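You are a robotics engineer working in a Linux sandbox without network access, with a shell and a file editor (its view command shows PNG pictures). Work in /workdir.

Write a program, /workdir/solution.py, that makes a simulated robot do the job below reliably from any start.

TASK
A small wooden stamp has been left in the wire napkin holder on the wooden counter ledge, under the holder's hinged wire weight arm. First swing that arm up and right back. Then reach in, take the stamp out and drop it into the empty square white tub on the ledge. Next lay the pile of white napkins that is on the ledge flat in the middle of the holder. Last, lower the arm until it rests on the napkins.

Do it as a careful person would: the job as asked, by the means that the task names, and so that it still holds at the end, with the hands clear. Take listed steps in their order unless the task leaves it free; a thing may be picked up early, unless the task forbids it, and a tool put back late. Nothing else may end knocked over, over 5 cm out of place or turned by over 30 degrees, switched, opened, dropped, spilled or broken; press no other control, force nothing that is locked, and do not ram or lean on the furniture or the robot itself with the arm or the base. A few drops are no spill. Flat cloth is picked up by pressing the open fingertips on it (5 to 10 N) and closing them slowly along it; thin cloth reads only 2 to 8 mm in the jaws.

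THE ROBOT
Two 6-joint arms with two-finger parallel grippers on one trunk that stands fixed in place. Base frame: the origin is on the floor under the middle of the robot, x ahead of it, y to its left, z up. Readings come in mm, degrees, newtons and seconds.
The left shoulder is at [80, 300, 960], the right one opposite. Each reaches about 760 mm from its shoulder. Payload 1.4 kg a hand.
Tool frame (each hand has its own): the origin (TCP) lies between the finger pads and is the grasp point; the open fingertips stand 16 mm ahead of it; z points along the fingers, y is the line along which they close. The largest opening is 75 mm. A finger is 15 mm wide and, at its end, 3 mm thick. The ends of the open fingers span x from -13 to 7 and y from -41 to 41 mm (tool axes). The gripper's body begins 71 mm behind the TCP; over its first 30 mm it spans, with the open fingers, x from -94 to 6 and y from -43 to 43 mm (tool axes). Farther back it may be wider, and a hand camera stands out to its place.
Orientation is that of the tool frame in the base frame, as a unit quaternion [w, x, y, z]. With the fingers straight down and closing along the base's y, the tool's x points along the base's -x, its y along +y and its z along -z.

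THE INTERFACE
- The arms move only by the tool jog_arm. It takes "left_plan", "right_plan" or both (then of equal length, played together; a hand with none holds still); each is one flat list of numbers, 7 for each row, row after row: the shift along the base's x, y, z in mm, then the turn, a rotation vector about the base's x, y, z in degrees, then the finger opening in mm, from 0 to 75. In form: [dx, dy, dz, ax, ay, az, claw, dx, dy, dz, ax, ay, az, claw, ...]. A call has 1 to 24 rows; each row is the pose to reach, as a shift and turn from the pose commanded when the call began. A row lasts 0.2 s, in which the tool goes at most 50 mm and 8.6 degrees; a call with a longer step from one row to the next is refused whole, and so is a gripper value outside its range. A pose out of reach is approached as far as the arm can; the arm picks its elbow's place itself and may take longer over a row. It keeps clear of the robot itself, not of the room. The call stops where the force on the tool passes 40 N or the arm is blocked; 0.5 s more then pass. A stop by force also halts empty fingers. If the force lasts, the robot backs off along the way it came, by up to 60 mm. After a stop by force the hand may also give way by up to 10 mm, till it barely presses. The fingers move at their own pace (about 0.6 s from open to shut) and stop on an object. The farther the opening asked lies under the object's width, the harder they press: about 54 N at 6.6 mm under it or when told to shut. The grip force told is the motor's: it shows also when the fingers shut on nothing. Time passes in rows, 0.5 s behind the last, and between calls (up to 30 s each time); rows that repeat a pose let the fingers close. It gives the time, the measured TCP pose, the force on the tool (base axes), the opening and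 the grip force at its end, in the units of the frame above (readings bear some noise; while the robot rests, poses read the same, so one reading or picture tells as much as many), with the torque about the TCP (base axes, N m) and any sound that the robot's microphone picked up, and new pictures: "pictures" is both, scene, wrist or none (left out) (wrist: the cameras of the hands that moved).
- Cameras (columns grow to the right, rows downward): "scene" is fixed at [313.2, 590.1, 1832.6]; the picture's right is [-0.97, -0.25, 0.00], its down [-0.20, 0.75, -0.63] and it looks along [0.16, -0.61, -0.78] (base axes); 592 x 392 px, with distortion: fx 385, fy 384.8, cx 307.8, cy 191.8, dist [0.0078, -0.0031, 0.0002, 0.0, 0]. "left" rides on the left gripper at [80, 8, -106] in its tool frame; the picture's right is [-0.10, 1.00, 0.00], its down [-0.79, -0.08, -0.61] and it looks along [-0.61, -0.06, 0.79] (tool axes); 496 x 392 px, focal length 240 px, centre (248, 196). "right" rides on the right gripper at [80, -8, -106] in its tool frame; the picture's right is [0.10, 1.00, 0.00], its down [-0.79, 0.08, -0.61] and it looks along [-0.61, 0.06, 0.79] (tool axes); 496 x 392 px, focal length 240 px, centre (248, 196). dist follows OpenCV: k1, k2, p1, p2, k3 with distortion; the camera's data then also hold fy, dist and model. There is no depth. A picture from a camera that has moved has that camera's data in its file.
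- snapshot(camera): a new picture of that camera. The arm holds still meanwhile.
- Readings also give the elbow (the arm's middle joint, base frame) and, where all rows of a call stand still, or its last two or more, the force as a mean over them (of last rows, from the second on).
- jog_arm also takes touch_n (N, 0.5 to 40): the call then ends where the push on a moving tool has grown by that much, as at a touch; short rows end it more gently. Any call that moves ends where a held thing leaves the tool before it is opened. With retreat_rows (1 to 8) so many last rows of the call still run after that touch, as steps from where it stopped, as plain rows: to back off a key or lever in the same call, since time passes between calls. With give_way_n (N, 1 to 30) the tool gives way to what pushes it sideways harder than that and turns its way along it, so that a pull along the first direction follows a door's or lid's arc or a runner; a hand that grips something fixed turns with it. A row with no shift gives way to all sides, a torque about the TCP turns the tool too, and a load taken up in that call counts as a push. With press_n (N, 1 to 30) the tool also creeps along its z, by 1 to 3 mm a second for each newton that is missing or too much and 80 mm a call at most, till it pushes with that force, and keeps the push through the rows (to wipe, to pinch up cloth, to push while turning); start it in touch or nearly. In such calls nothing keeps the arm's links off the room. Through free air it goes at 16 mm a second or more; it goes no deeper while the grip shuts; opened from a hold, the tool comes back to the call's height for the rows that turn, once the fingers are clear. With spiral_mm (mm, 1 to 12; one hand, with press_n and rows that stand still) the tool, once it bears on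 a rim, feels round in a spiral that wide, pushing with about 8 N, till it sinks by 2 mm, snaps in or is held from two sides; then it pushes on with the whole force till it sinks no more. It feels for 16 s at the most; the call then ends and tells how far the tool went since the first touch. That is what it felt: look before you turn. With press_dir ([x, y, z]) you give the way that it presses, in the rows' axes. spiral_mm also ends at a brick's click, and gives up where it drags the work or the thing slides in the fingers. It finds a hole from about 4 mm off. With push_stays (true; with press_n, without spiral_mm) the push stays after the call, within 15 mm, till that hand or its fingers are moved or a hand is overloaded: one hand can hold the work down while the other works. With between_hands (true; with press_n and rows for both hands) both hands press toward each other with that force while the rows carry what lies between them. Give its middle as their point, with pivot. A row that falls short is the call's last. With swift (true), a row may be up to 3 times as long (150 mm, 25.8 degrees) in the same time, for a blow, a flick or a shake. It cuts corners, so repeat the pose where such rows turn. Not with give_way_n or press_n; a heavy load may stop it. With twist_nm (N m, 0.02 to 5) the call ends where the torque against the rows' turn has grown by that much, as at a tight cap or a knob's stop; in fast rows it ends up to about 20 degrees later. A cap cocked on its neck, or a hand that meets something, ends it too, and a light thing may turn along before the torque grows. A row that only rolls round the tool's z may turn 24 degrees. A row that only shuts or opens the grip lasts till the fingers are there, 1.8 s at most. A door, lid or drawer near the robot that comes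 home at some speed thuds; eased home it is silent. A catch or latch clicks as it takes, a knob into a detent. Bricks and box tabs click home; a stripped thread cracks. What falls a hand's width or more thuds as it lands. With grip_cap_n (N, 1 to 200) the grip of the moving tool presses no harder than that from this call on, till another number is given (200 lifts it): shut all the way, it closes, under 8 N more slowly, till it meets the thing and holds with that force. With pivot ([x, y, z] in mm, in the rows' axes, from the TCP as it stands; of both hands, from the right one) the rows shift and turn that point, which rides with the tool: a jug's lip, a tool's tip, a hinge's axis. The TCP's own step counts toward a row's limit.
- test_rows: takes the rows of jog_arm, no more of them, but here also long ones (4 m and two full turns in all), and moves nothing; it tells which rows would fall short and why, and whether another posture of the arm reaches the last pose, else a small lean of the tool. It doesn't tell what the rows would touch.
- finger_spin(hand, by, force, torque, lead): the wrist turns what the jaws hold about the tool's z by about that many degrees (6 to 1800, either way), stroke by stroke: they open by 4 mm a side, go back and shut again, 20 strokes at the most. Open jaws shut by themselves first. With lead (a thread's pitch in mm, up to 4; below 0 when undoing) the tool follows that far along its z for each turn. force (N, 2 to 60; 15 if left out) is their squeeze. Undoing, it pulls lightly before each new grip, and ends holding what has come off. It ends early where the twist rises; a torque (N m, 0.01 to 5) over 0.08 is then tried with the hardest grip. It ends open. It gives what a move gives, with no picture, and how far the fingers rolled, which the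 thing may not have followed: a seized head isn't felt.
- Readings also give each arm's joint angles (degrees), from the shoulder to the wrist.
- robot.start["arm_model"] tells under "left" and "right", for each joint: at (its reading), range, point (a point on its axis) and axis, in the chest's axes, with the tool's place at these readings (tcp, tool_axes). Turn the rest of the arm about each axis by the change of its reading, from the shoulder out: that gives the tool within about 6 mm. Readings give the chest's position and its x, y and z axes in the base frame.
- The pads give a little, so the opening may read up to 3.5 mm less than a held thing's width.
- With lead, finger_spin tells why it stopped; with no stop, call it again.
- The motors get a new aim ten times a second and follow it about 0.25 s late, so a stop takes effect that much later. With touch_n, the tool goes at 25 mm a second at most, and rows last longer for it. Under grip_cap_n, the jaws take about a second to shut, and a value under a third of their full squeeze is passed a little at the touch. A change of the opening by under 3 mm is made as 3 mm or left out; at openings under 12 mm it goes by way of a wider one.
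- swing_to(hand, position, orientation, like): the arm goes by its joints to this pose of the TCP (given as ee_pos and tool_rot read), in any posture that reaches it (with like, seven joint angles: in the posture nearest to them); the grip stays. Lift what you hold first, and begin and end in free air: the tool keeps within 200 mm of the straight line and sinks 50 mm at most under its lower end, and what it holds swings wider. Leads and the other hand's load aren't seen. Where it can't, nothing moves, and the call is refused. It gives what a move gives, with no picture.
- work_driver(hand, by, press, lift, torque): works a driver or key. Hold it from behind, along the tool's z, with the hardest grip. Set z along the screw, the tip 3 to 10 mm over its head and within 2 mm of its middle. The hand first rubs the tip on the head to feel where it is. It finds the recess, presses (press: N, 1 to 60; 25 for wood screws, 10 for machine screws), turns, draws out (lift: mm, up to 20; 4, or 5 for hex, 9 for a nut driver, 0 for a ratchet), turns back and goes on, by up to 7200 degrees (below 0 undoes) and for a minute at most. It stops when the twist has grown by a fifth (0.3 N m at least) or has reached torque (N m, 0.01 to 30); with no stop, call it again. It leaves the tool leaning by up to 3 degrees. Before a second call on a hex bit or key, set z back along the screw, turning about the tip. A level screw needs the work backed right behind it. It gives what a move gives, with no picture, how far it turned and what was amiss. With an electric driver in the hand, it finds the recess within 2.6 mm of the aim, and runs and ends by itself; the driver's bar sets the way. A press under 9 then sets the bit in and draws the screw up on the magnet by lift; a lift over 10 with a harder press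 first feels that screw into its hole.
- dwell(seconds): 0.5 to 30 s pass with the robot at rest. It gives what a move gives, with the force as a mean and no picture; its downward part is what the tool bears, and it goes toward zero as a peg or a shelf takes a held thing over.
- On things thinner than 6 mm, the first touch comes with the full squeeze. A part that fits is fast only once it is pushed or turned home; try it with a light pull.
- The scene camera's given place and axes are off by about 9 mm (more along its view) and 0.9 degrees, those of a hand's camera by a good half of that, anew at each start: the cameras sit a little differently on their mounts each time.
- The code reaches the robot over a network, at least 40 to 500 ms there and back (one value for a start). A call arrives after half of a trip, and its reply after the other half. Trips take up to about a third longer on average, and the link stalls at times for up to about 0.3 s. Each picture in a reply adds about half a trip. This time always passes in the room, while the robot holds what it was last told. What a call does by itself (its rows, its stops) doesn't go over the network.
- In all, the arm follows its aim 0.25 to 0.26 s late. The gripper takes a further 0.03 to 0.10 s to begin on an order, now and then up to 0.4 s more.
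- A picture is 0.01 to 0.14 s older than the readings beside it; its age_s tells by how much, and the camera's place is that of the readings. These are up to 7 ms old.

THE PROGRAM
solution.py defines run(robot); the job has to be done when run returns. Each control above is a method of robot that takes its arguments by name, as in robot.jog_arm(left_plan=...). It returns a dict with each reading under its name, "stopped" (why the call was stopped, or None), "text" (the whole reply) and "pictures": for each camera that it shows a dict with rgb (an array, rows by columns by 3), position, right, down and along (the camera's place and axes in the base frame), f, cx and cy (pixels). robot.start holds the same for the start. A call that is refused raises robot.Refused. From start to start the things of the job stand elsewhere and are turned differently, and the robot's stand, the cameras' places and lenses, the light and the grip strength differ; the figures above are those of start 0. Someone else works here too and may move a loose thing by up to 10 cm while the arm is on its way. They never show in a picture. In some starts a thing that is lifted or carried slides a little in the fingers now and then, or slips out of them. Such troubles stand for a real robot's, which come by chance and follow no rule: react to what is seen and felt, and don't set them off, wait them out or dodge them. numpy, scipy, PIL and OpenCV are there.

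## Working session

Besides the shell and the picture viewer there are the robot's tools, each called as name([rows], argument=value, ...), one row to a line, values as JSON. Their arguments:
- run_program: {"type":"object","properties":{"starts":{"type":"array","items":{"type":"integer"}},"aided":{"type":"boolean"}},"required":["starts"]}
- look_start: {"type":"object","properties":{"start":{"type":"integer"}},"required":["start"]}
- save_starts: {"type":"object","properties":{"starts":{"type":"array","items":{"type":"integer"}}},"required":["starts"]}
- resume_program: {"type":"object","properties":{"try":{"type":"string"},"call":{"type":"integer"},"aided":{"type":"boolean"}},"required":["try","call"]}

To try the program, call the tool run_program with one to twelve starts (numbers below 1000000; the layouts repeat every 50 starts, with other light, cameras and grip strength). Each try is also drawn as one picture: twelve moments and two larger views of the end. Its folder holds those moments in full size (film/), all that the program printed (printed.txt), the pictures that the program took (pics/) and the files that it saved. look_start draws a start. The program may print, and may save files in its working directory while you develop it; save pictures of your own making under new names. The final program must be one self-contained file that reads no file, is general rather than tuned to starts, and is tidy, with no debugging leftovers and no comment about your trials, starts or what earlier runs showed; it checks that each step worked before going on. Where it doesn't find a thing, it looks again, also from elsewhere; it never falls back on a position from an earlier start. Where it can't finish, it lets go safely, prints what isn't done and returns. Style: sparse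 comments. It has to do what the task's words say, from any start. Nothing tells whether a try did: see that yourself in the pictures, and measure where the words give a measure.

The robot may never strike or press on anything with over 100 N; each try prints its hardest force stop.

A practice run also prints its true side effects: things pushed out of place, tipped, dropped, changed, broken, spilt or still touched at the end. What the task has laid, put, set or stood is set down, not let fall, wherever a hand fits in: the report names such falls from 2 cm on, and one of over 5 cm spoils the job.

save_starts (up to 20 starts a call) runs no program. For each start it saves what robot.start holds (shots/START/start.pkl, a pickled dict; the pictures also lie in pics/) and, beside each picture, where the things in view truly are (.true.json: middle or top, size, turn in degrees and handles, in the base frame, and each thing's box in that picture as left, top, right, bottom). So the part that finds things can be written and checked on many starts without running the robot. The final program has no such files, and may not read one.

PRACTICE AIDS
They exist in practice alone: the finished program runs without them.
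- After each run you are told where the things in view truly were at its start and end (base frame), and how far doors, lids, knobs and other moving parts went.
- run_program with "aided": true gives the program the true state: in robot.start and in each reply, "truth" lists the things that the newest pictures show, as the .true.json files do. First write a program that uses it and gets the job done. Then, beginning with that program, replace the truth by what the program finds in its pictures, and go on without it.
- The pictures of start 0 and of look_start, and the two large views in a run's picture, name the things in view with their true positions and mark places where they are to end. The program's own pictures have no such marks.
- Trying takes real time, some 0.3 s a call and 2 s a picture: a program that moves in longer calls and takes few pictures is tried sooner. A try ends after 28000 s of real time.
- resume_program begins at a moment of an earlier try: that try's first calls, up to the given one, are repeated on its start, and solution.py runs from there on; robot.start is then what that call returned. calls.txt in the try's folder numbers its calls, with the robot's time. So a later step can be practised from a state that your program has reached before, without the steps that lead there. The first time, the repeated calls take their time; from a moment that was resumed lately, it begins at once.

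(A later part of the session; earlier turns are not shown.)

View /workdir/pics/m1.png

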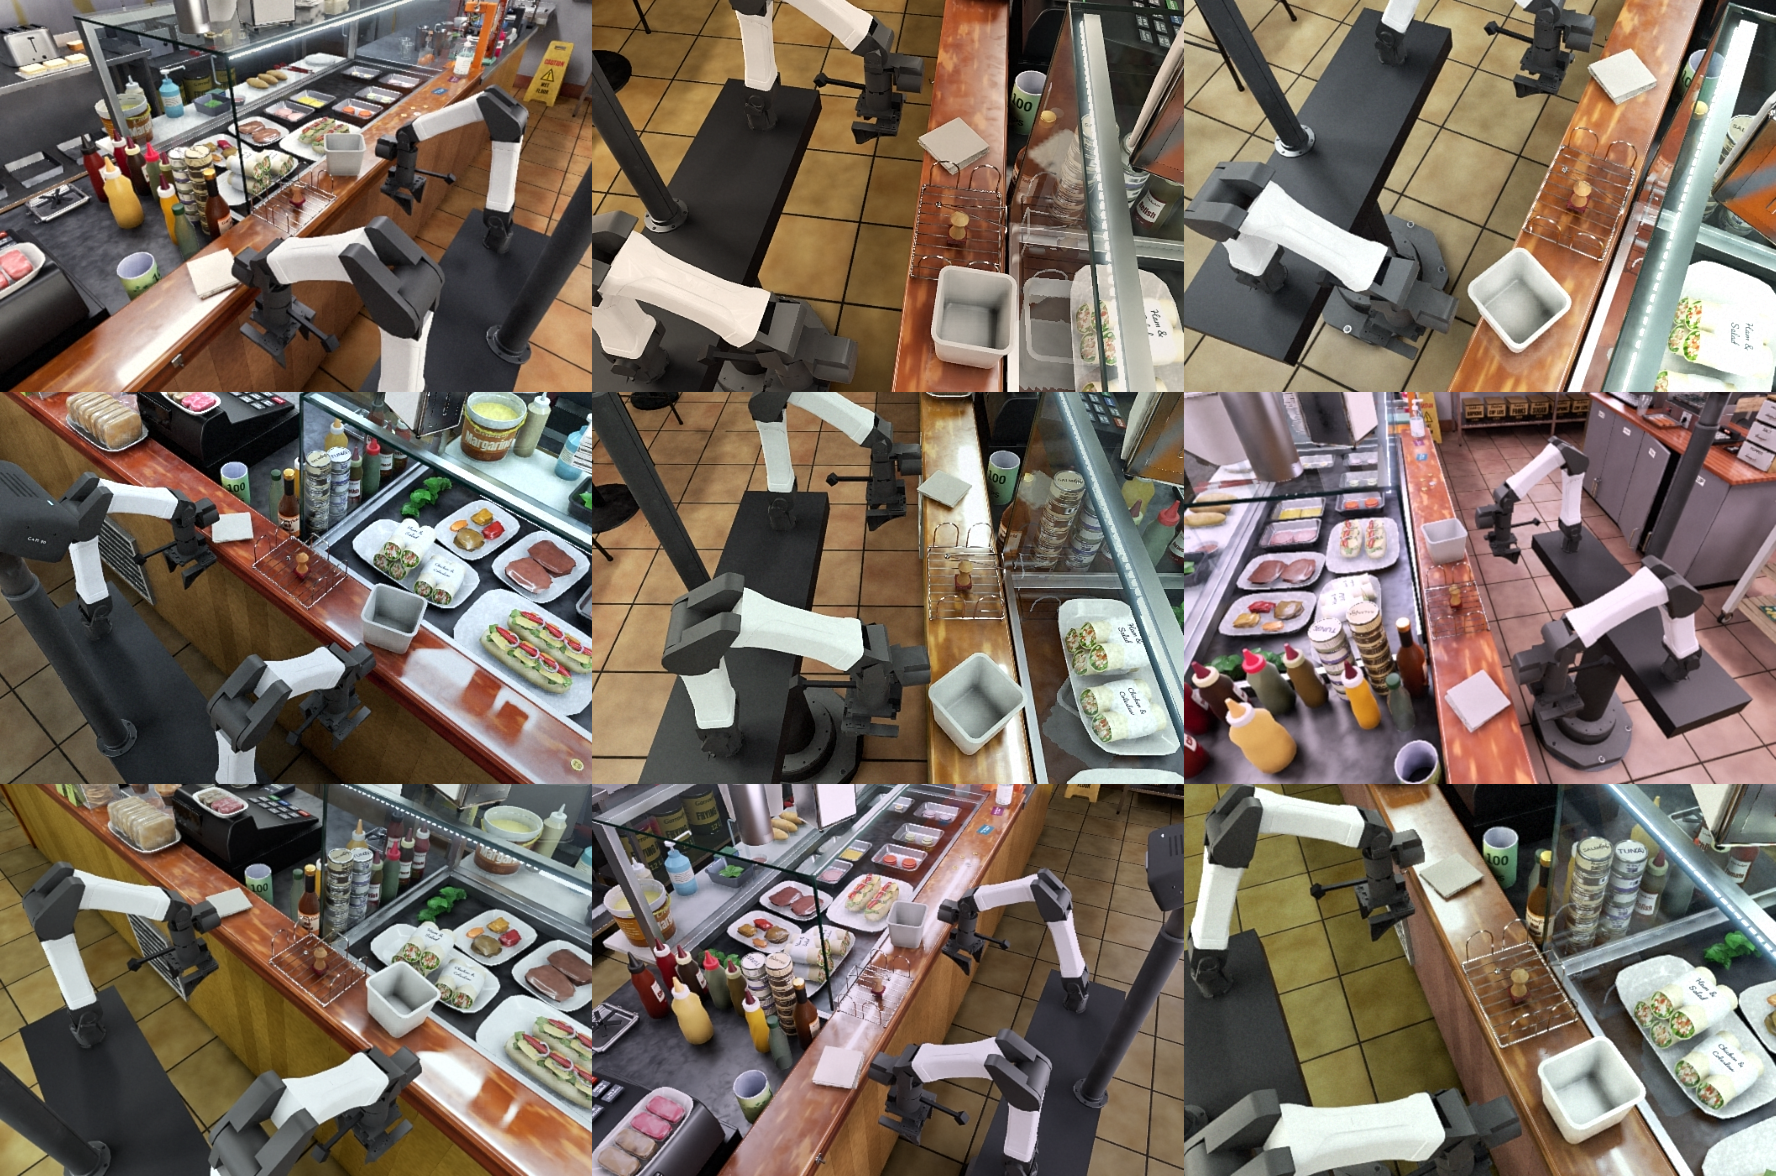

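View /workdir/pics/z0.png

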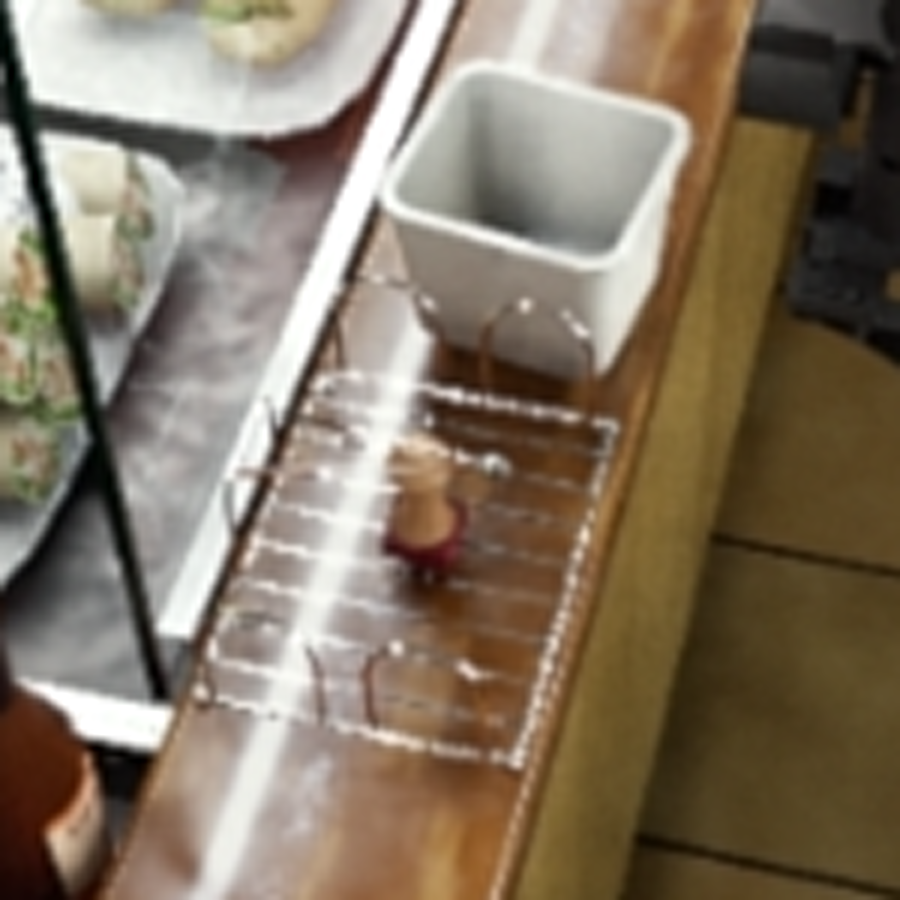

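```bash
cd /workdir; mkdir -p dev; cat > dev/kin.py <<'E'
import numpy as np, pickle
from scipy.spatial.transform import Rotation as Rot
class Kin:
    def __init__(s, m, chest=(0,0,960)):
        idx=[0,1,3,4,5,6]
        s.at=np.array(m['at'])[idx]; s.rng=np.array(m['range'])[idx]
        s.pt=np.array(m['point'])[idx]+chest; s.ax=np.array(m['axis'])[idx]
        s.ax/=np.linalg.norm(s.ax,axis=1)[:,None]
        s.tcp=np.array(m['tcp'])+chest; s.R=np.array(m['tool_axes']).T
    def fk(s,q,full=False):
        R=np.eye(3); t=np.zeros(3); P=[];A=[]
        for i in range(6):
            P.append(R@s.pt[i]+t); A.append(R@s.ax[i])
            r=Rot.from_rotvec(s.ax[i]*np.radians(q[i]-s.at[i])).as_matrix()
            t=R@(s.pt[i]-r@s.pt[i])+t; R=R@r
        if full: return R@s.tcp+t,R@s.R,np.array(P),np.array(A)
        return R@s.tcp+t,R@s.R
    def ik(s,p,R,q0=None):
        q=s.at.copy() if q0 is None else np.array(q0,float)
        for it in range(100):
            p1,R1,P,A=s.fk(q,True)
            e=np.r_[p-p1,200*Rot.from_matrix(R@R1.T).as_rotvec()]
            if np.linalg.norm(e)<0.1: break
            J=np.vstack([np.cross(A,p1-P).T,200*A.T])
            dq=np.degrees(np.linalg.solve(J.T@J+100*np.eye(6),J.T@e))
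            dq*=min(1,15/np.abs(dq).max())
            q=np.clip(q+dq,s.rng[:,0],s.rng[:,1]); q[2]=max(q[2],15)
        return q,np.linalg.norm(e)
def ori(yaw,pitch,roll=0):
    # pitch: below the horizontal
    R0=np.array([[0,0,1],[0,1,0],[-1,0,0.]])
    return Rot.from_euler('ZY',[yaw,pitch],degrees=True).as_matrix()@R0@Rot.from_euler('z',roll,degrees=True).as_matrix()
if __name__=='__main__':
    d=pickle.load(open('shots/0/start.pkl','rb'))
    k=Kin(d['arm_model']['left'])
    print(ori(0,90).round(2))
    for pitch in (90,75,60,45,30,15,0):
        print('pitch',pitch)
        for z in (1250,1200,1150,1100,1050,1000,970):
            ok=[x for x in range(200,860,10) if k.ik(np.array([x,300,z]),ori(0,pitch))[1]<1]
            print('  z',z,(min(ok),max(ok)) if ok else None)
E
python3 dev/kin.py; python3 - <<'E'
import json,numpy as np
names={}
for s in range(50):
    c=json.load(open(f'/workdir/shots/{s}/pics/000_scene.json'))
    t={x['name']:x for x in json.load(open(f'/workdir/shots/{s}/pics/000_scene.true.json'))['things']}
    a=t['napkin weight arm']; H=np.array(t['wire napkin holder']['centre'])
    yaw=np.radians(t['wire napkin holder']['yaw']); R=np.array([[np.cos(yaw),np.sin(yaw),0],[-np.sin(yaw),np.cos(yaw),0],[0,0,1]])
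    H[2]=t['wire napkin holder']['foot_top_z'][0]
    print(s,c['position'],c['f'],c['dist'],c['model'],{n[:6]:(R@(np.array(x['centre'])-H)).round().astype(int).tolist() for n,x in t.items() if n in('plastic tub','napkin pile','vinegar bottle','loyalty stamp')})
    for n,x in t.items(): names.setdefault(n,[]).append(R@(np.array(x['centre'])-H))
for n,v in names.items(): print(n,len(v),np.min(v,0).round(),np.max(v,0).round(),np.mean(v,0).round(1))
E
```

```text
[[-1.  0.  0.]
 [ 0.  1.  0.]
 [-0.  0. -1.]]
pitch 90
  z 1250 None
  z 1200 None
  z 1150 None
  z 1100 None
  z 1050 None
  z 1000 (200, 410)
  z 970 (200, 450)
pitch 75
  z 1250 None
  z 1200 None
  z 1150 None
  z 1100 None
  z 1050 (200, 470)
  z 1000 (200, 520)
  z 970 (200, 540)
pitch 60
  z 1250 None
  z 1200 None
  z 1150 (270, 420)
  z 1100 (200, 520)
  z 1050 (200, 560)
  z 1000 (200, 600)
  z 970 (200, 610)
pitch 45
  z 1250 None
  z 1200 (230, 480)
  z 1150 (200, 550)
  z 1100 (200, 600)
  z 1050 (200, 640)
  z 1000 (200, 670)
  z 970 (200, 690)
pitch 30
  z 1250 (200, 520)
  z 1200 (200, 590)
  z 1150 (200, 640)
  z 1100 (200, 680)
  z 1050 (200, 710)
  z 1000 (200, 740)
  z 970 (200, 750)
pitch 15
  z 1250 (200, 630)
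  z 1200 (200, 680)
  z 1150 (200, 720)
  z 1100 (200, 750)
  z 1050 (210, 770)
  z 1000 (250, 790)
  z 970 (270, 800)
pitch 0
  z 1250 (200, 710)
  z 1200 (200, 750)
  z 1150 (200, 780)
  z 1100 (240, 800)
  z 1050 (280, 810)
  z 1000 (300, 820)
  z 970 (390, 830)
0 [313.2, 590.1, 1832.6] 385.0 [0.0078, -0.0031, 0.0002, 0.0, 0] radial {'loyalt': [-2, -10, 48], 'plasti': [-15, -182, 50], 'napkin': [-5, 348, 8], 'vinega': [133, 167, 33]}
1 [147.6, 488.2, 1853.6] 404.0 [0.0078, -0.0031, 0.0002, 0.0, 0] radial {'loyalt': [-3, -11, 48], 'plasti': [7, -196, 50], 'napkin': [-38, 292, 8], 'vinega': [132, 166, 33]}
2 [38.1, 600.9, 1599.5] 356.7 [0.0078, -0.0031, 0.0002, 0.0, 0] radial {'loyalt': [-2, -10, 48], 'plasti': [3, -255, 50], 'napkin': [-10, 296, 8], 'vinega': [132, 167, 33]}
3 [555.0, -558.5, 1790.1] 540.4 [0.0078, -0.0031, 0.0002, 0.0, 0] radial {'loyalt': [-3, -10, 48], 'plasti': [27, -186, 50], 'napkin': [-20, 212, 8], 'vinega': [133, 166, 33]}
4 [577.2, -501.6, 1858.9] 540.4 [0.0078, -0.0031, 0.0002, 0.0, 0] radial {'loyalt': [-2, -10, 48], 'plasti': [-24, -246, 50], 'napkin': [-19, 318, 8], 'vinega': [131, 168, 33]}
5 [-51.0, -655.4, 2024.5] 540.4 [0.0078, -0.0031, 0.0002, 0.0, 0] radial {'loyalt': [-2, -10, 48], 'plasti': [11, -285, 50], 'napkin': [-13, 250, 8], 'vinega': [131, 168, 33]}
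6 [408.4, -616.3, 1738.7] 466.2 [0.0078, -0.0031, 0.0002, 0.0, 0] radial {'loyalt': [-2, -10, 48], 'plasti': [-8, -310, 50], 'napkin': [-22, 313, 8], 'vinega': [133, 167, 33]}
7 [731.2, 654.0, 1670.7] 354.2 [0.0078, -0.0031, 0.0002, 0.0, 0] radial {'loyalt': [-2, -10, 48], 'plasti': [-10, -262, 50], 'napkin': [4, 292, 8], 'vinega': [134, 166, 33]}
8 [125.9, -487.7, 1736.2] 411.7 [0.0078, -0.0031, 0.0002, 0.0, 0] radial {'loyalt': [-2, -11, 48], 'plasti': [30, -226, 50], 'napkin': [-6, 369, 8], 'vinega': [132, 167, 33]}
9 [119.0, 827.7, 1949.4] 474.1 [0.0078, -0.0031, 0.0002, 0.0, 0] radial {'loyalt': [-3, -10, 48], 'plasti': [20, -279, 50], 'napkin': [-27, 266, 8], 'vinega': [133, 166, 33]}
10 [283.0, -565.6, 1758.4] 529.0 [0.0078, -0.0031, 0.0002, 0.0, 0] radial {'loyalt': [-2, -10, 48], 'plasti': [4, -248, 50], 'napkin': [-7, 356, 8], 'vinega': [133, 167, 33]}
11 [636.9, -510.0, 1851.8] 520.9 [0.0078, -0.0031, 0.0002, 0.0, 0] radial {'loyalt': [-3, -11, 48], 'plasti': [-18, -286, 50], 'napkin': [-17, 293, 8], 'vinega': [131, 167, 33]}
12 [333.9, 899.4, 1650.8] 367.8 [0.0078, -0.0031, 0.0002, 0.0, 0] radial {'loyalt': [-3, -11, 48], 'plasti': [-7, -268, 50], 'napkin': [-29, 388, 8], 'vinega': [133, 166, 33]}
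13 [646.3, -654.2, 1649.5] 540.4 [0.0078, -0.0031, 0.0002, 0.0, 0] radial {'loyalt': [-3, -11, 48], 'plasti': [-13, -199, 50], 'napkin': [20, 196, 8], 'vinega': [134, 165, 33]}
14 [137.1, -574.3, 1692.7] 401.8 [0.0078, -0.0031, 0.0002, 0.0, 0] radial {'loyalt': [-3, -10, 48], 'plasti': [-3, -269, 50], 'napkin': [-30, 290, 8], 'vinega': [132, 167, 33]}
15 [382.5, 746.5, 1698.1] 387.2 [0.0078, -0.0031, 0.0002, 0.0, 0] radial {'loyalt': [-2, -10, 48], 'plasti': [-18, -239, 50], 'napkin': [-30, 369, 8], 'vinega': [131, 168, 33]}
16 [251.9, 418.6, 1832.6] 428.5 [0.0078, -0.0031, 0.0002, 0.0, 0] radial {'loyalt': [-2, -10, 48], 'plasti': [6, -333, 50], 'napkin': [-1, 193, 8], 'vinega': [133, 167, 33]}
17 [387.1, 670.4, 1681.5] 357.7 [0.0078, -0.0031, 0.0002, 0.0, 0] radial {'loyalt': [-3, -10, 48], 'plasti': [10, -352, 50], 'napkin': [-22, 328, 8], 'vinega': [131, 168, 33]}
18 [295.1, 640.4, 1764.6] 392.8 [0.0078, -0.0031, 0.0002, 0.0, 0] radial {'loyalt': [-2, -10, 48], 'plasti': [26, -212, 50], 'napkin': [-13, 265, 8], 'vinega': [134, 166, 33]}
19 [144.4, -457.7, 1826.6] 432.8 [0.0078, -0.0031, 0.0002, 0.0, 0] radial {'loyalt': [-2, -10, 48], 'plasti': [6, -274, 50], 'napkin': [-40, 266, 8], 'vinega': [133, 167, 33]}
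20 [254.0, -496.8, 1781.6] 444.5 [0.0078, -0.0031, 0.0002, 0.0, 0] radial {'loyalt': [-2, -10, 48], 'plasti': [24, -281, 50], 'napkin': [-12, 341, 8], 'vinega': [134, 166, 33]}
21 [506.5, -1236.4, 1747.2] 540.4 [0.0078, -0.0031, 0.0002, 0.0, 0] radial {'loyalt': [-2, -10, 48], 'plasti': [-13, -366, 50], 'napkin': [8, 296, 8], 'vinega': [132, 168, 33]}
22 [256.6, -496.2, 1835.1] 540.4 [0.0078, -0.0031, 0.0002, 0.0, 0] radial {'loyalt': [-2, -10, 48], 'plasti': [0, -240, 50], 'napkin': [-36, 178, 8], 'vinega': [133, 167, 33]}
23 [106.7, 483.3, 1742.0] 339.8 [0.0078, -0.0031, 0.0002, 0.0, 0] radial {'loyalt': [-2, -10, 48], 'plasti': [-25, -292, 50], 'napkin': [-11, 285, 8], 'vinega': [133, 166, 33]}
24 [488.4, 1038.5, 1893.3] 540.4 [0.0078, -0.0031, 0.0002, 0.0, 0] radial {'loyalt': [-3, -10, 48], 'plasti': [28, -352, 50], 'napkin': [4, 210, 8], 'vinega': [132, 167, 33]}
25 [274.8, 688.8, 1759.8] 356.3 [0.0078, -0.0031, 0.0002, 0.0, 0] radial {'loyalt': [-3, -10, 48], 'plasti': [-15, -325, 50], 'napkin': [2, 363, 8], 'vinega': [133, 166, 33]}
26 [-73.5, 951.2, 1821.0] 540.4 [0.0078, -0.0031, 0.0002, 0.0, 0] radial {'loyalt': [-3, -11, 48], 'plasti': [19, -224, 50], 'napkin': [-32, 268, 8], 'vinega': [134, 165, 33]}
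27 [109.3, 486.5, 1826.8] 368.9 [0.0078, -0.0031, 0.0002, 0.0, 0] radial {'loyalt': [-3, -10, 48], 'plasti': [20, -253, 50], 'napkin': [-21, 303, 8], 'vinega': [133, 166, 33]}
28 [468.2, 707.5, 1587.9] 404.6 [0.0078, -0.0031, 0.0002, 0.0, 0] radial {'loyalt': [-2, -9, 48], 'plasti': [7, -267, 50], 'napkin': [-31, 252, 8], 'vinega': [133, 167, 33]}
29 [123.0, 473.0, 1784.8] 323.9 [0.0078, -0.0031, 0.0002, 0.0, 0] radial {'loyalt': [-2, -10, 48], 'plasti': [8, -358, 50], 'napkin': [7, 261, 8], 'vinega': [131, 167, 33]}
30 [184.2, -585.3, 1704.6] 396.3 [0.0078, -0.0031, 0.0002, 0.0, 0] radial {'loyalt': [-3, -10, 48], 'plasti': [15, -197, 50], 'napkin': [-37, 249, 8], 'vinega': [131, 168, 33]}
31 [230.9, -701.8, 1738.1] 469.4 [0.0078, -0.0031, 0.0002, 0.0, 0] radial {'loyalt': [-2, -10, 48], 'plasti': [-4, -327, 50], 'napkin': [-21, 248, 8], 'vinega': [132, 167, 33]}
32 [286.5, -736.2, 1551.9] 540.4 [0.0078, -0.0031, 0.0002, 0.0, 0] radial {'loyalt': [-2, -10, 48], 'plasti': [-33, -218, 50], 'napkin': [-42, 199, 8], 'vinega': [134, 166, 33]}
33 [241.1, 804.7, 1652.1] 417.6 [0.0078, -0.0031, 0.0002, 0.0, 0] radial {'loyalt': [-3, -10, 48], 'plasti': [-7, -238, 50], 'napkin': [-4, 325, 8], 'vinega': [134, 166, 33]}
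34 [-294.7, 710.6, 1936.5] 536.9 [0.0078, -0.0031, 0.0002, 0.0, 0] radial {'loyalt': [-2, -11, 48], 'plasti': [0, -372, 50], 'napkin': [-32, 370, 8], 'vinega': [132, 167, 33]}
35 [188.9, 502.0, 1750.3] 341.4 [0.0078, -0.0031, 0.0002, 0.0, 0] radial {'loyalt': [-2, -10, 48], 'plasti': [-12, -277, 50], 'napkin': [-35, 230, 8], 'vinega': [132, 167, 33]}
36 [503.9, -627.3, 1786.3] 523.2 [0.0078, -0.0031, 0.0002, 0.0, 0] radial {'loyalt': [-2, -10, 48], 'plasti': [-4, -282, 50], 'napkin': [-41, 198, 8], 'vinega': [131, 168, 33]}
37 [291.7, -663.4, 1760.3] 515.3 [0.0078, -0.0031, 0.0002, 0.0, 0] radial {'loyalt': [-3, -9, 48], 'plasti': [-25, -294, 50], 'napkin': [-6, 313, 8], 'vinega': [132, 168, 33]}
38 [284.2, -924.9, 1981.8] 540.4 [0.0078, -0.0031, 0.0002, 0.0, 0] radial {'loyalt': [-3, -11, 48], 'plasti': [-3, -371, 50], 'napkin': [-21, 377, 8], 'vinega': [132, 166, 33]}
39 [157.8, 525.8, 1713.4] 345.6 [0.0078, -0.0031, 0.0002, 0.0, 0] radial {'loyalt': [-2, -10, 48], 'plasti': [-34, -182, 50], 'napkin': [-15, 339, 8], 'vinega': [133, 167, 33]}
40 [332.6, 876.5, 1613.1] 387.3 [0.0078, -0.0031, 0.0002, 0.0, 0] radial {'loyalt': [-2, -10, 48], 'plasti': [10, -230, 50], 'napkin': [-32, 328, 8], 'vinega': [132, 168, 33]}
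41 [89.5, -504.4, 1749.4] 472.3 [0.0078, -0.0031, 0.0002, 0.0, 0] radial {'loyalt': [-3, -10, 48], 'plasti': [23, -232, 50], 'napkin': [-31, 297, 8], 'vinega': [132, 167, 33]}
42 [369.2, 624.0, 1791.3] 375.6 [0.0078, -0.0031, 0.0002, 0.0, 0] radial {'loyalt': [-2, -10, 48], 'plasti': [11, -258, 50], 'napkin': [-10, 264, 8], 'vinega': [133, 167, 33]}
43 [155.3, 564.7, 1710.2] 332.2 [0.0078, -0.0031, 0.0002, 0.0, 0] radial {'loyalt': [-3, -11, 48], 'plasti': [24, -268, 50], 'napkin': [-16, 265, 8], 'vinega': [133, 166, 33]}
44 [126.4, -615.7, 2116.2] 540.4 [0.0078, -0.0031, 0.0002, 0.0, 0] radial {'loyalt': [-2, -10, 48], 'plasti': [0, -214, 50], 'napkin': [-3, 264, 8], 'vinega': [133, 168, 33]}
45 [36.6, 569.5, 1634.2] 357.6 [0.0078, -0.0031, 0.0002, 0.0, 0] radial {'loyalt': [-2, -10, 48], 'plasti': [-2, -263, 50], 'napkin': [-28, 247, 8], 'vinega': [131, 167, 33]}
46 [588.9, 738.5, 1700.6] 325.7 [0.0078, -0.0031, 0.0002, 0.0, 0] radial {'loyalt': [-3, -9, 48], 'plasti': [12, -324, 50], 'napkin': [-38, 376, 8], 'vinega': [131, 168, 33]}
47 [-12.9, 578.8, 1703.0] 390.2 [0.0078, -0.0031, 0.0002, 0.0, 0] radial {'loyalt': [-2, -11, 48], 'plasti': [19, -265, 50], 'napkin': [20, 260, 8], 'vinega': [134, 166, 33]}
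48 [328.4, 536.0, 1785.2] 382.5 [0.0078, -0.0031, 0.0002, 0.0, 0] radial {'loyalt': [-3, -10, 48], 'plasti': [-18, -344, 50], 'napkin': [-14, 190, 8], 'vinega': [132, 166, 33]}
49 [526.5, 527.3, 1838.2] 400.5 [0.0078, -0.0031, 0.0002, 0.0, 0] radial {'loyalt': [-3, -10, 48], 'plasti': [5, -181, 50], 'napkin': [-5, 228, 8], 'vinega': [131, 168, 33]}
napkin weight arm 50 [ 6. -1. 83.] [ 7.  1. 84.] [ 6.2 -0.1 83.6]
loyalty stamp 50 [ -3. -11.  48.] [-2. -9. 48.] [ -2.4 -10.2  48. ]
plastic tub 50 [ -34. -372.   50.] [  30. -181.   50.] [   1.2 -268.    50. ]
napkin pile 50 [-42. 178.   8.] [ 20. 388.   8.] [-17.1 284.5   8. ]
wire napkin holder 50 [ 0.  0. 45.] [ 0.  0. 46.] [ 0.   0.  45.2]
tip tin 50 [134. 403. -33.] [141. 407. -32.] [137.2 405.  -32.6]
vinegar bottle 50 [131. 165.  33.] [134. 168.  33.] [132.4 166.9  33. ]
oil bottle 46 [165. 251.  -3.] [170. 256.  -2.] [167.3 253.9  -2.5]
salmon tin 14 [210. 133. -75.] [213. 137.  80.] [212.2 134.8  32.9]
sauce bottle 4 [246. 228.  22.] [250. 232.  23.] [248.9 229.6  22.2]
fifty-cent coin 1 [ -20. -800.    1.] [ -20. -800.    1.] [ -19.6 -800.4    1. ]
```

```bash
cd /workdir; cat > dev/base.py <<'E'
import numpy as np, pickle, cv2
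from scipy.spatial.transform import Rotation as Rot
def ori(yaw,pitch,roll=0):
    R0=np.array([[0,0,1],[0,1,0],[-1,0,0.]])
    return Rot.from_euler('ZY',[yaw,pitch],degrees=True).as_matrix()@R0@Rot.from_euler('z',roll,degrees=True).as_matrix()
def qmat(q): return Rot.from_quat([q[1],q[2],q[3],q[0]]).as_matrix()
class X:
    def __init__(s,robot):
        s.r=robot; s.last=robot.start; s.claw={h:(75 if robot.start[h+'_width']>70 else 0) for h in('left','right')}; s.log=[]
        s.truth={t['name']:t for t in robot.start.get('truth',[])} if isinstance(robot.start.get('truth'),list) else robot.start.get('truth')
    def pose(s,h): return np.array(s.last[h+'_ee_pos']),qmat(s.last[h+'_tool_rot'])
    def upd(s,o):
        s.last={**s.last,**o}
        if isinstance(o.get('truth'),list):
            s.truth.update({t['name']:t for t in o['truth']})
    def move(s,h,p=None,R=None,claw=None,step=30,astep=7,hold=0,**kw):
        p0,R0=s.pose(h)
        d=np.zeros(3) if p is None else np.array(p)-p0
        a=np.zeros(3) if R is None else Rot.from_matrix(R@R0.T).as_rotvec(degrees=True)
        if claw is not None: s.claw[h]=claw
        n=int(max(1,np.ceil(np.linalg.norm(d)/step),np.ceil(np.linalg.norm(a)/astep)))
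        k=int(np.ceil(n/20)); n=int(np.ceil(n/k))
        for j in range(k):
            rows=[list(np.r_[d*min(i,n)/n/k,a*min(i,n)/n/k,s.claw[h]]) for i in range(1,n+1+hold)]
            o=s.r.jog_arm(**{h+'_plan':[float(v) for r in rows for v in r]},**kw); s.upd(o)
            if o['stopped']: break
        p1,R1=s.pose(h)
        print(h,'t%.1f'%o['clock'],p1,'err',(p1-p0-d).round(1),(Rot.from_matrix(R1@R0.T)*Rot.from_rotvec(-a,degrees=True)).as_rotvec(degrees=True).round(1),'F',o[h+'_ft_force'],'w',o[h+'_width'],o[h+'_gripper_force'],o['stopped'],o[h+'_joint angles'])
        return o
    def snap(s,c,tag=''):
        o=s.r.snapshot(camera=c); s.upd(o)
        s.log.append({'tag':tag,'cam':c,'pic':o['pictures'][c],'state':{k:v for k,v in s.last.items() if k not in('pictures','arm_model')},'truth':dict(s.truth or {})})
        return o['pictures'][c]
    def save(s): pickle.dump(s.log,open('log.pkl','wb'))
E
cat dev/base.py > solution.py; cat >> solution.py <<'E'
def run(robot):
    x=X(robot)
    print(robot.start.get('truth'))
    try:
        for h,sg in(('left',1),('right',-1)):
            x.move(h,[290,300*sg,1000],ori(0,85))
            o=x.move(h,[380,290*sg,1110],ori(0,60)); x.snap(h)
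            x.move(h,[390,130*sg,1110],ori(-30*sg,60)); x.snap(h)
            x.move(h,[420,20*sg,1080],ori(-20*sg,50)); x.snap(h)
            x.move(h,[420,-10,1040],ori(-10*sg,35)); x.snap(h)
            x.move(h,claw=0,hold=2); x.snap(h); x.snap('scene')
            x.move(h,[430,100*sg,1090],ori(-40*sg,30),claw=75); x.snap(h)
            x.move(h,[380,290*sg,1110],ori(0,60))
        print(o['text'])
        print(robot.snapshot(camera='scene').keys())
    finally: x.save()
E
```

```text
(no output)
```

run_program(starts=[0], aided=true)

```text
start 0: the program ran to its end; ended at 33 s after 31 calls; force stops 0; side effects: none; picture: runs/005_start0/film.png
truly, at the start (base frame, mm): napkin weight arm middle [543.0, -18.0, 1040.0], turned to 32.1 degrees (shut 0.0, open 130.0); loyalty stamp middle [535.0, -28.0, 1004.0], turned 1.0 degrees; plastic tub middle [525.0, -200.0, 1006.0], turned 83.0 degrees; napkin pile middle [526.0, 330.0, 964.0], turned 50.0 degrees; wire napkin holder middle [537.0, -18.0, 1001.0], turned 1.0 degrees; tip tin middle [669.0, 389.0, 924.0], turned -49.0 degrees; vinegar bottle middle [667.0, 151.0, 989.0], turned -54.0 degrees; oil bottle middle [701.0, 238.0, 954.0], turned 1.0 degrees
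truly, at the end (base frame, mm): napkin weight arm middle [543.0, -18.0, 1040.0], turned to 32.1 degrees (shut 0.0, open 130.0); loyalty stamp middle [535.0, -28.0, 1004.0], turned 1.0 degrees; plastic tub middle [525.0, -200.0, 1006.0], turned 83.0 degrees; napkin pile middle [526.0, 330.0, 964.0], turned 50.0 degrees; wire napkin holder middle [537.0, -18.0, 1001.0], turned 1.0 degrees; vinegar bottle middle [667.0, 151.0, 989.0], turned -54.0 degrees; tip tin middle [669.0, 389.0, 924.0], turned -49.0 degrees; oil bottle middle [701.0, 238.0, 954.0], turned 1.0 degrees; salmon tin middle [748.0, 120.0, 1114.0], turned -6.0 degrees; salmon tin middle [748.0, 120.0, 1075.0], turned -89.0 degrees; salmon tin middle [747.0, 120.0, 1036.0], turned -56.0 degrees; salmon tin middle [747.0, 120.0, 997.0], turned -31.0 degrees; wrapped slice middle [711.0, 562.0, 1112.0], turned 1.0 degrees; salmon tin middle [747.0, 120.0, 959.0], turned -21.0 degrees; sauce bottle middle [782.0, 216.0, 979.0], turned -49.0 degrees; salmon tin middle [747.0, 120.0, 920.0], turned -24.0 degrees
truly, parts that move: napkin weight arm turns from 0 (shut) to 130 (open) degrees: 32.1 at the start, 32.1 to 32.1 on the way, 32.1 at the end
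 13.8, 0.0, 89.8, 29.0, 121.6, 25.4]
left t11.5 [ 423.2  -12.8 1034.7] err [ 0.   0.6 -0.1] [-0.1 -0.1 -0.1] F [1.4, -2.6, 0.3] w 0.0 41.6 None [49.3, 13.6, 0.0, 90.2, 28.6, 121.6, 25.3]
left t13.9 [ 430.7   99.5 1091.4] err [ 0.7 -0.5  1.4] [-0.6  0.   0.4] F [4.4, -2.3, 1.8] w 74.8 0.1 None [23.7, -7.0, 0.0, 104.6, 23.0, 76.0, -7.6]
left t16.6 [ 377.7  288.5 1112.5] err [-2.3 -1.5  2.5] [-0.2 -0.5 -0.6] F [-6.0, 0.3, -6.3] w 74.8 0.0 None [2.2, -2.0, 0.0, 77.8, 73.7, 90.6, 1.4]
right t18.2 [ 289.2 -300.8  995.8] err [-0.8 -0.8 -4.2] [ 0.   0.9 -0. ] F [0.1, 0.9, -2.6] w 75.1 0.1 None [-0.2, -3.5, 0.0, 103.8, 75.5, 90.0, -0.2]
right t19.9 [ 377.7 -290.3 1113.4] err [-2.3 -0.3  3.4] [-0.  -0.5  0.1] F [-2.1, -1.3, -2.8] w 75.1 0.0 None [2.0, -1.8, 0.0, 77.5, 73.9, 90.9, 1.7]
right t22.3 [ 392.1 -130.3 1111.2] err [ 2.1 -0.3  1.2] [ 0.4 -0.4 -0.5] F [-4.0, -3.1, -4.5] w 75.1 0.1 None [26.6, 10.4, 0.0, 64.7, 74.4, 88.4, -2.3]
right t24.1 [ 417.8  -21.4 1078.9] err [-2.2 -1.4 -1.1] [-0.4  0.3  0.8] F [-5.4, -5.4, -6.6] w 75.1 0.1 None [41.2, 18.2, 0.0, 66.4, 57.8, 103.0, 15.8]
right t25.8 [ 424.8   -6.2 1038.3] err [ 4.8  3.8 -1.7] [-0.1  0.3 -0.1] F [5.4, 5.1, 2.9] w 75.1 0.0 None [47.0, 10.5, 0.0, 93.3, 27.8, 119.5, 23.6]
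right t27.9 [ 423.9   -7.4 1036.5] err [-0.9 -1.2 -1.8] [-0.  -0.1 -0.2] F [2.1, 1.8, 0.5] w 0.0 41.2 None [47.1, 10.2, 0.0, 94.1, 27.3, 119.8, 23.7]
right t30.3 [ 429.8  -99.2 1090.1] err [-0.2  0.8  0.1] [ 0.6  0.1 -0.4] F [0.2, 0.3, -1.3] w 74.8 0.0 None [23.8, -7.1, 0.0, 104.8, 23.0, 76.1, -7.5]
right t33.0 [ 378.8 -289.1 1113.6] err [-1.2  0.9  3.6] [ 0.1 -0.4  1.1] F [-2.0, -0.1, -3.6] w 74.8 0.0 None [2.0, -1.5, 0.0, 77.0, 74.1, 90.4, 0.8]
clock: 19.9
left_ee_pos: [377.6, 288.6, 1112.5]
left_tool_rot: [0.263, 0.005, 0.965, -0.003]
left_ft_force: [-3.1, -0.3, -3.6]
left_moment: [0.0, -0.06, -0.04]
left_width: 74.8
left_gripper_force: 0.1
left_joint angles: [2.2, -2.0, 0.0, 77.8, 73.7, 90.6, 1.4]
left_elbow: [71.0, 299.9, 1224.0]
right_ee_pos: [377.7, -290.3, 1113.4]
right_tool_rot: [0.263, -0.001, 0.965, 0.0]
right_ft_force: [-2.1, -1.3, -2.8]
right_moment: [0.01, 0.04, 0.01]
right_width: 75.1
right_gripper_force: 0.0
right_joint angles: [2.0, -1.8, 0.0, 77.5, 73.9, 90.9, 1.7]
right_elbow: [71.9, -300.2, 1224.0]
right joints allow a turn about the tool's z of: [120.0, -120.0]
chest position: [0.0, -0.2, 960.2]
chest axes: [[1.0, 0.0, 0.0], [0.0, 1.0, 0.0], [0.0, 0.0, 1.0]]
dict_keys(['stopped', 'text', 'taken', 'truth', 'pictures'])
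```

```bash
cd /workdir; ls runs/005_start0 runs/005_start0/*/; cut -c1-400 runs/005_start0/printed.txt | head -12; head -5 runs/005_start0/calls.txt | cut -c1-300; cat > dev/mont.py <<'E'
import sys,cv2,numpy as np,glob
out=sys.argv[1]; cols=int(sys.argv[2]); fs=sys.argv[3:]
ims=[]
for f in fs:
    im=cv2.imread(f); 
    cv2.putText(im,f.split('/')[-1],(4,14),0,0.45,(0,255,0),1); ims.append(im)
H=max(i.shape[0] for i in ims);W=max(i.shape[1] for i in ims)
ims=[cv2.copyMakeBorder(i,0,H-i.shape[0],0,W-i.shape[1],0) for i in ims]
while len(ims)%cols: ims.append(ims[0]*0)
cv2.imwrite(out,np.vstack([np.hstack(ims[i:i+cols]) for i in range(0,len(ims),cols)]))
E
python3 dev/mont.py pics/a.png 3 runs/005_start0/pics/*left.png;python3 dev/mont.py pics/b.png 3 runs/005_start0/pics/*right.png
```

```text
runs/005_start0:
calls.txt
film
film.png
log.pkl
pics
printed.txt
solution.py

runs/005_start0/film/:
00_0s.png
01_5s.png
02_5s.png
03_12s.png
04_12s.png
05_18s.png
06_18s.png
07_24s.png
08_28s.png
09_33s.png
10_33s.png
11_33s.png

runs/005_start0/pics/:
000_left.json
000_left.png
000_right.json
000_right.png
000_scene.json
000_scene.png
003_left.json
003_left.png
006_left.json
006_left.png
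008_left.json
008_left.png
010_left.json
010_left.png
013_left.json
013_left.png
014_scene.json
014_scene.png
016_left.json
016_left.png
021_right.json
021_right.png
023_right.json
023_right.png
026_right.json
026_right.png
028_right.json
028_right.png
030_right.json
030_right.png
031_scene.json
031_scene.png
033_right.json
033_right.png
035_scene.json
035_scene.png
[{'name': 'napkin weight arm', 'centre': [543.0, -18.0, 1040.0], 'moves': 'turns', 'axis': [-0.01, 1.0, 0.0], 'pivot': [612.0, -17.0, 1031.0], 'now': 32.1, 'shut_open': [0.0, 130.0]}, {'name': 'loyalty stamp', 'centre': [535.0, -28.0, 1004.0], 'size': [34.0, 34.0, 68.0], 'yaw': 1.0, 'tilt': 0, 'foot_top_z': [970.0, 1038.0]}, {'name': 'plastic tub', 'centre': [525.0, -200.0, 1006.0], 'size': [110.0
left t1.4 [289.6 300.2 995.6] err [-0.4  0.2 -4.4] [ 0.   0.5 -0.1] F [-0.3, -0.1, -1.1] w 75.1 0.1 None [0.0, -3.7, 0.0, 104.0, 75.2, 90.0, -0.1]
left t3.2 [ 377.9  290.8 1113.2] err [-2.1  0.8  3.2] [0.  0.2 0. ] F [-4.7, 1.5, -6.1] w 75.1 0.1 None [1.9, -1.1, 0.0, 76.6, 74.7, 90.9, 1.7]
left t5.4 [ 392.7  131.  1111.9] err [2.7 1.  1.9] [-0.3 -0.6  0.6] F [1.8, -1.2, 2.4] w 75.1 0.1 None [26.6, 10.3, 0.0, 64.8, 74.2, 88.6, -2.4]
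left t7.3 [ 417.8   20.8 1079.1] err [-2.2  0.8 -0.9] [ 0.2  0.4 -1. ] F [-4.0, 5.4, -3.9] w 75.1 0.1 None [41.1, 18.1, 0.0, 66.6, 57.5, 102.7, 15.7]
left t9.2 [ 423.2  -13.4 1034.8] err [ 3.2 -3.4 -5.2] [0.4 0.2 0.4] F [2.5, -2.7, 2.5] w 75.1 0.0 None [49.3, 13.8, 0.0, 89.8, 29.0, 121.6, 25.4]
left t11.5 [ 423.2  -12.8 1034.7] err [ 0.   0.6 -0.1] [-0.1 -0.1 -0.1] F [1.4, -2.6, 0.3] w 0.0 41.6 None [49.3, 13.6, 0.0, 90.2, 28.6, 121.6, 25.3]
left t13.9 [ 430.7   99.5 1091.4] err [ 0.7 -0.5  1.4] [-0.6  0.   0.4] F [4.4, -2.3, 1.8] w 74.8 0.1 None [23.7, -7.0, 0.0, 104.6, 23.0, 76.0, -7.6]
left t16.6 [ 377.7  288.5 1112.5] err [-2.3 -1.5  2.5] [-0.2 -0.5 -0.6] F [-6.0, 0.3, -6.3] w 74.8 0.0 None [2.2, -2.0, 0.0, 77.8, 73.7, 90.6, 1.4]
right t18.2 [ 289.2 -300.8  995.8] err [-0.8 -0.8 -4.2] [ 0.   0.9 -0. ] F [0.1, 0.9, -2.6] w 75.1 0.1 None [-0.2, -3.5, 0.0, 103.8, 75.5, 90.0, -0.2]
right t19.9 [ 377.7 -290.3 1113.4] err [-2.3 -0.3  3.4] [-0.  -0.5  0.1] F [-2.1, -1.3, -2.8] w 75.1 0.0 None [2.0, -1.8, 0.0, 77.5, 73.9, 90.9, 1.7]
right t22.3 [ 392.1 -130.3 1111.2] err [ 2.1 -0.3  1.2] [ 0.4 -0.4 -0.5] F [-4.0, -3.1, -4.5] w 75.1 0.1 None [26.6, 10.4, 0.0, 64.7, 74.4, 88.4, -2.3]
1 1.4 s jog_arm
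2 3.2 s jog_arm
3 3.4 s snapshot
4 5.4 s jog_arm
5 5.7 s snapshot
```

View /workdir/pics/a.png

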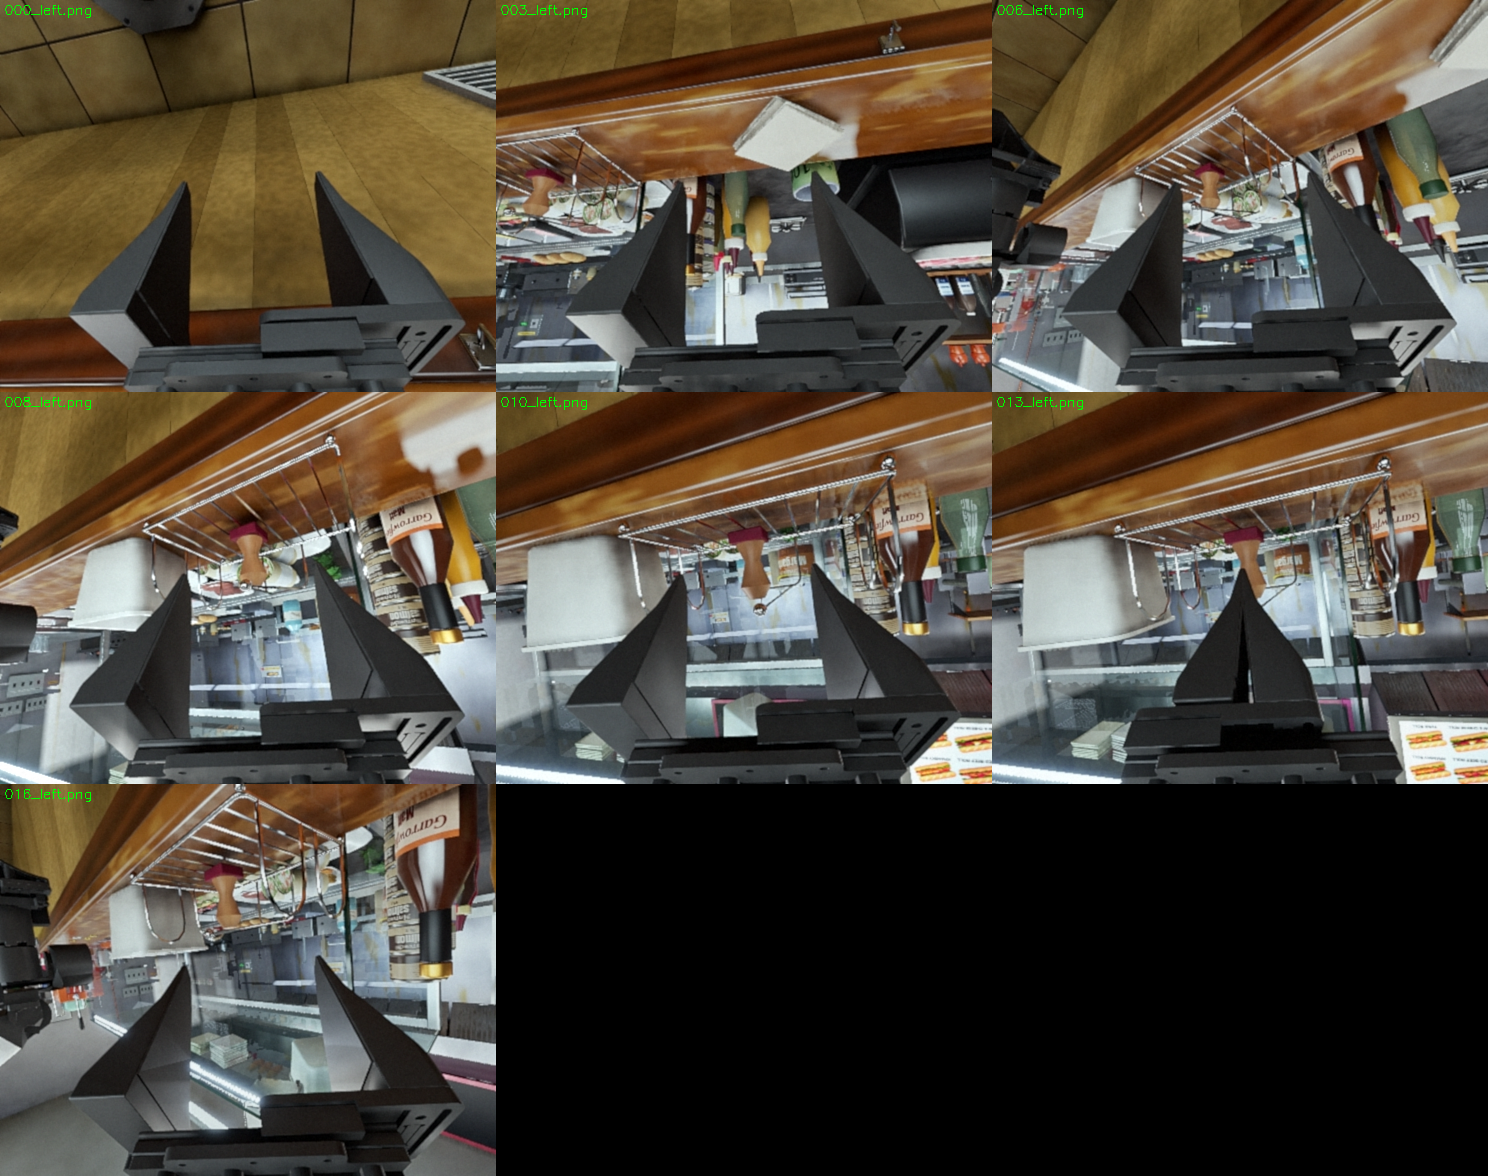

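View /workdir/runs/005_start0/film.png

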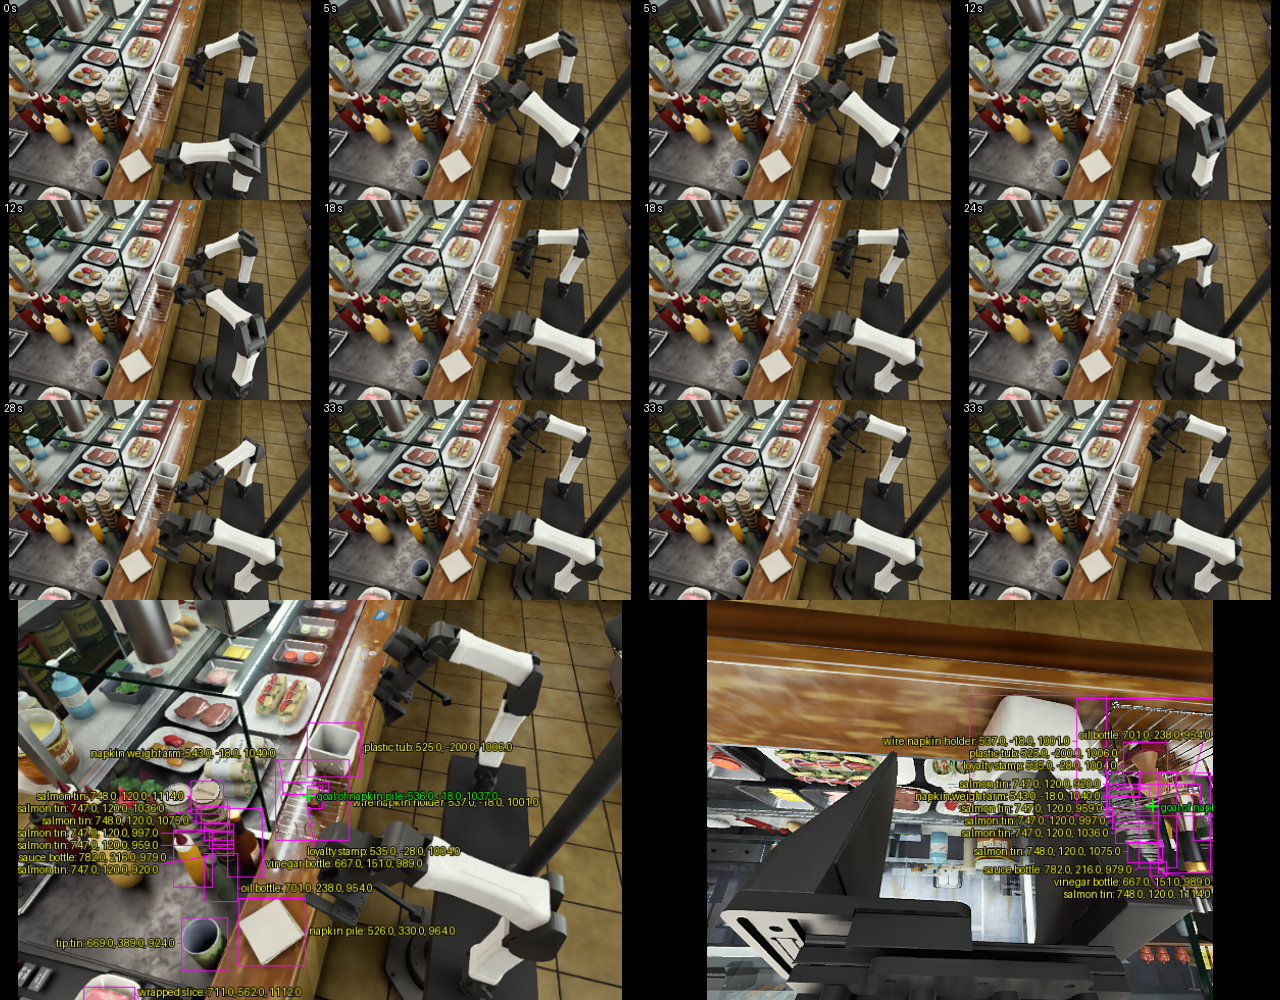

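```bash
cd /workdir; cat > dev/zoom.py <<'E'
import sys,cv2,numpy as np
# out scale cols file:x0,y0,x1,y1 ...
out=sys.argv[1]; k=float(sys.argv[2]); cols=int(sys.argv[3]); ims=[]
for a in sys.argv[4:]:
    f,_,b=a.partition(':'); im=cv2.imread(f)
    if b:
        x0,y0,x1,y1=map(int,b.split(',')); im=im[y0:y1,x0:x1]
    if 'left' in f or 'right' in f: im=im[::-1,::-1]
    im=cv2.resize(np.ascontiguousarray(im),None,fx=k,fy=k,interpolation=cv2.INTER_CUBIC if k>1 else cv2.INTER_AREA)
    cv2.putText(im,f.split('/')[-1][:-4],(4,14),0,0.45,(0,255,0),1); ims.append(im)
H=max(i.shape[0] for i in ims);W=max(i.shape[1] for i in ims)
ims=[cv2.copyMakeBorder(i,0,H-i.shape[0],0,W-i.shape[1],0) for i in ims]
while len(ims)%cols: ims.append(ims[0]*0)
cv2.imwrite(out,np.vstack([np.hstack(ims[i:i+cols]) for i in range(0,len(ims),cols)]))
E
P=runs/005_start0/pics; python3 dev/zoom.py pics/a.png 3 2 $P/010_left.png:110,50,410,250 $P/026_right.png:90,50,390,250 $P/016_left.png:90,0,390,200 $P/030_right.png:110,0,410,200
```

```text
(no output)
```

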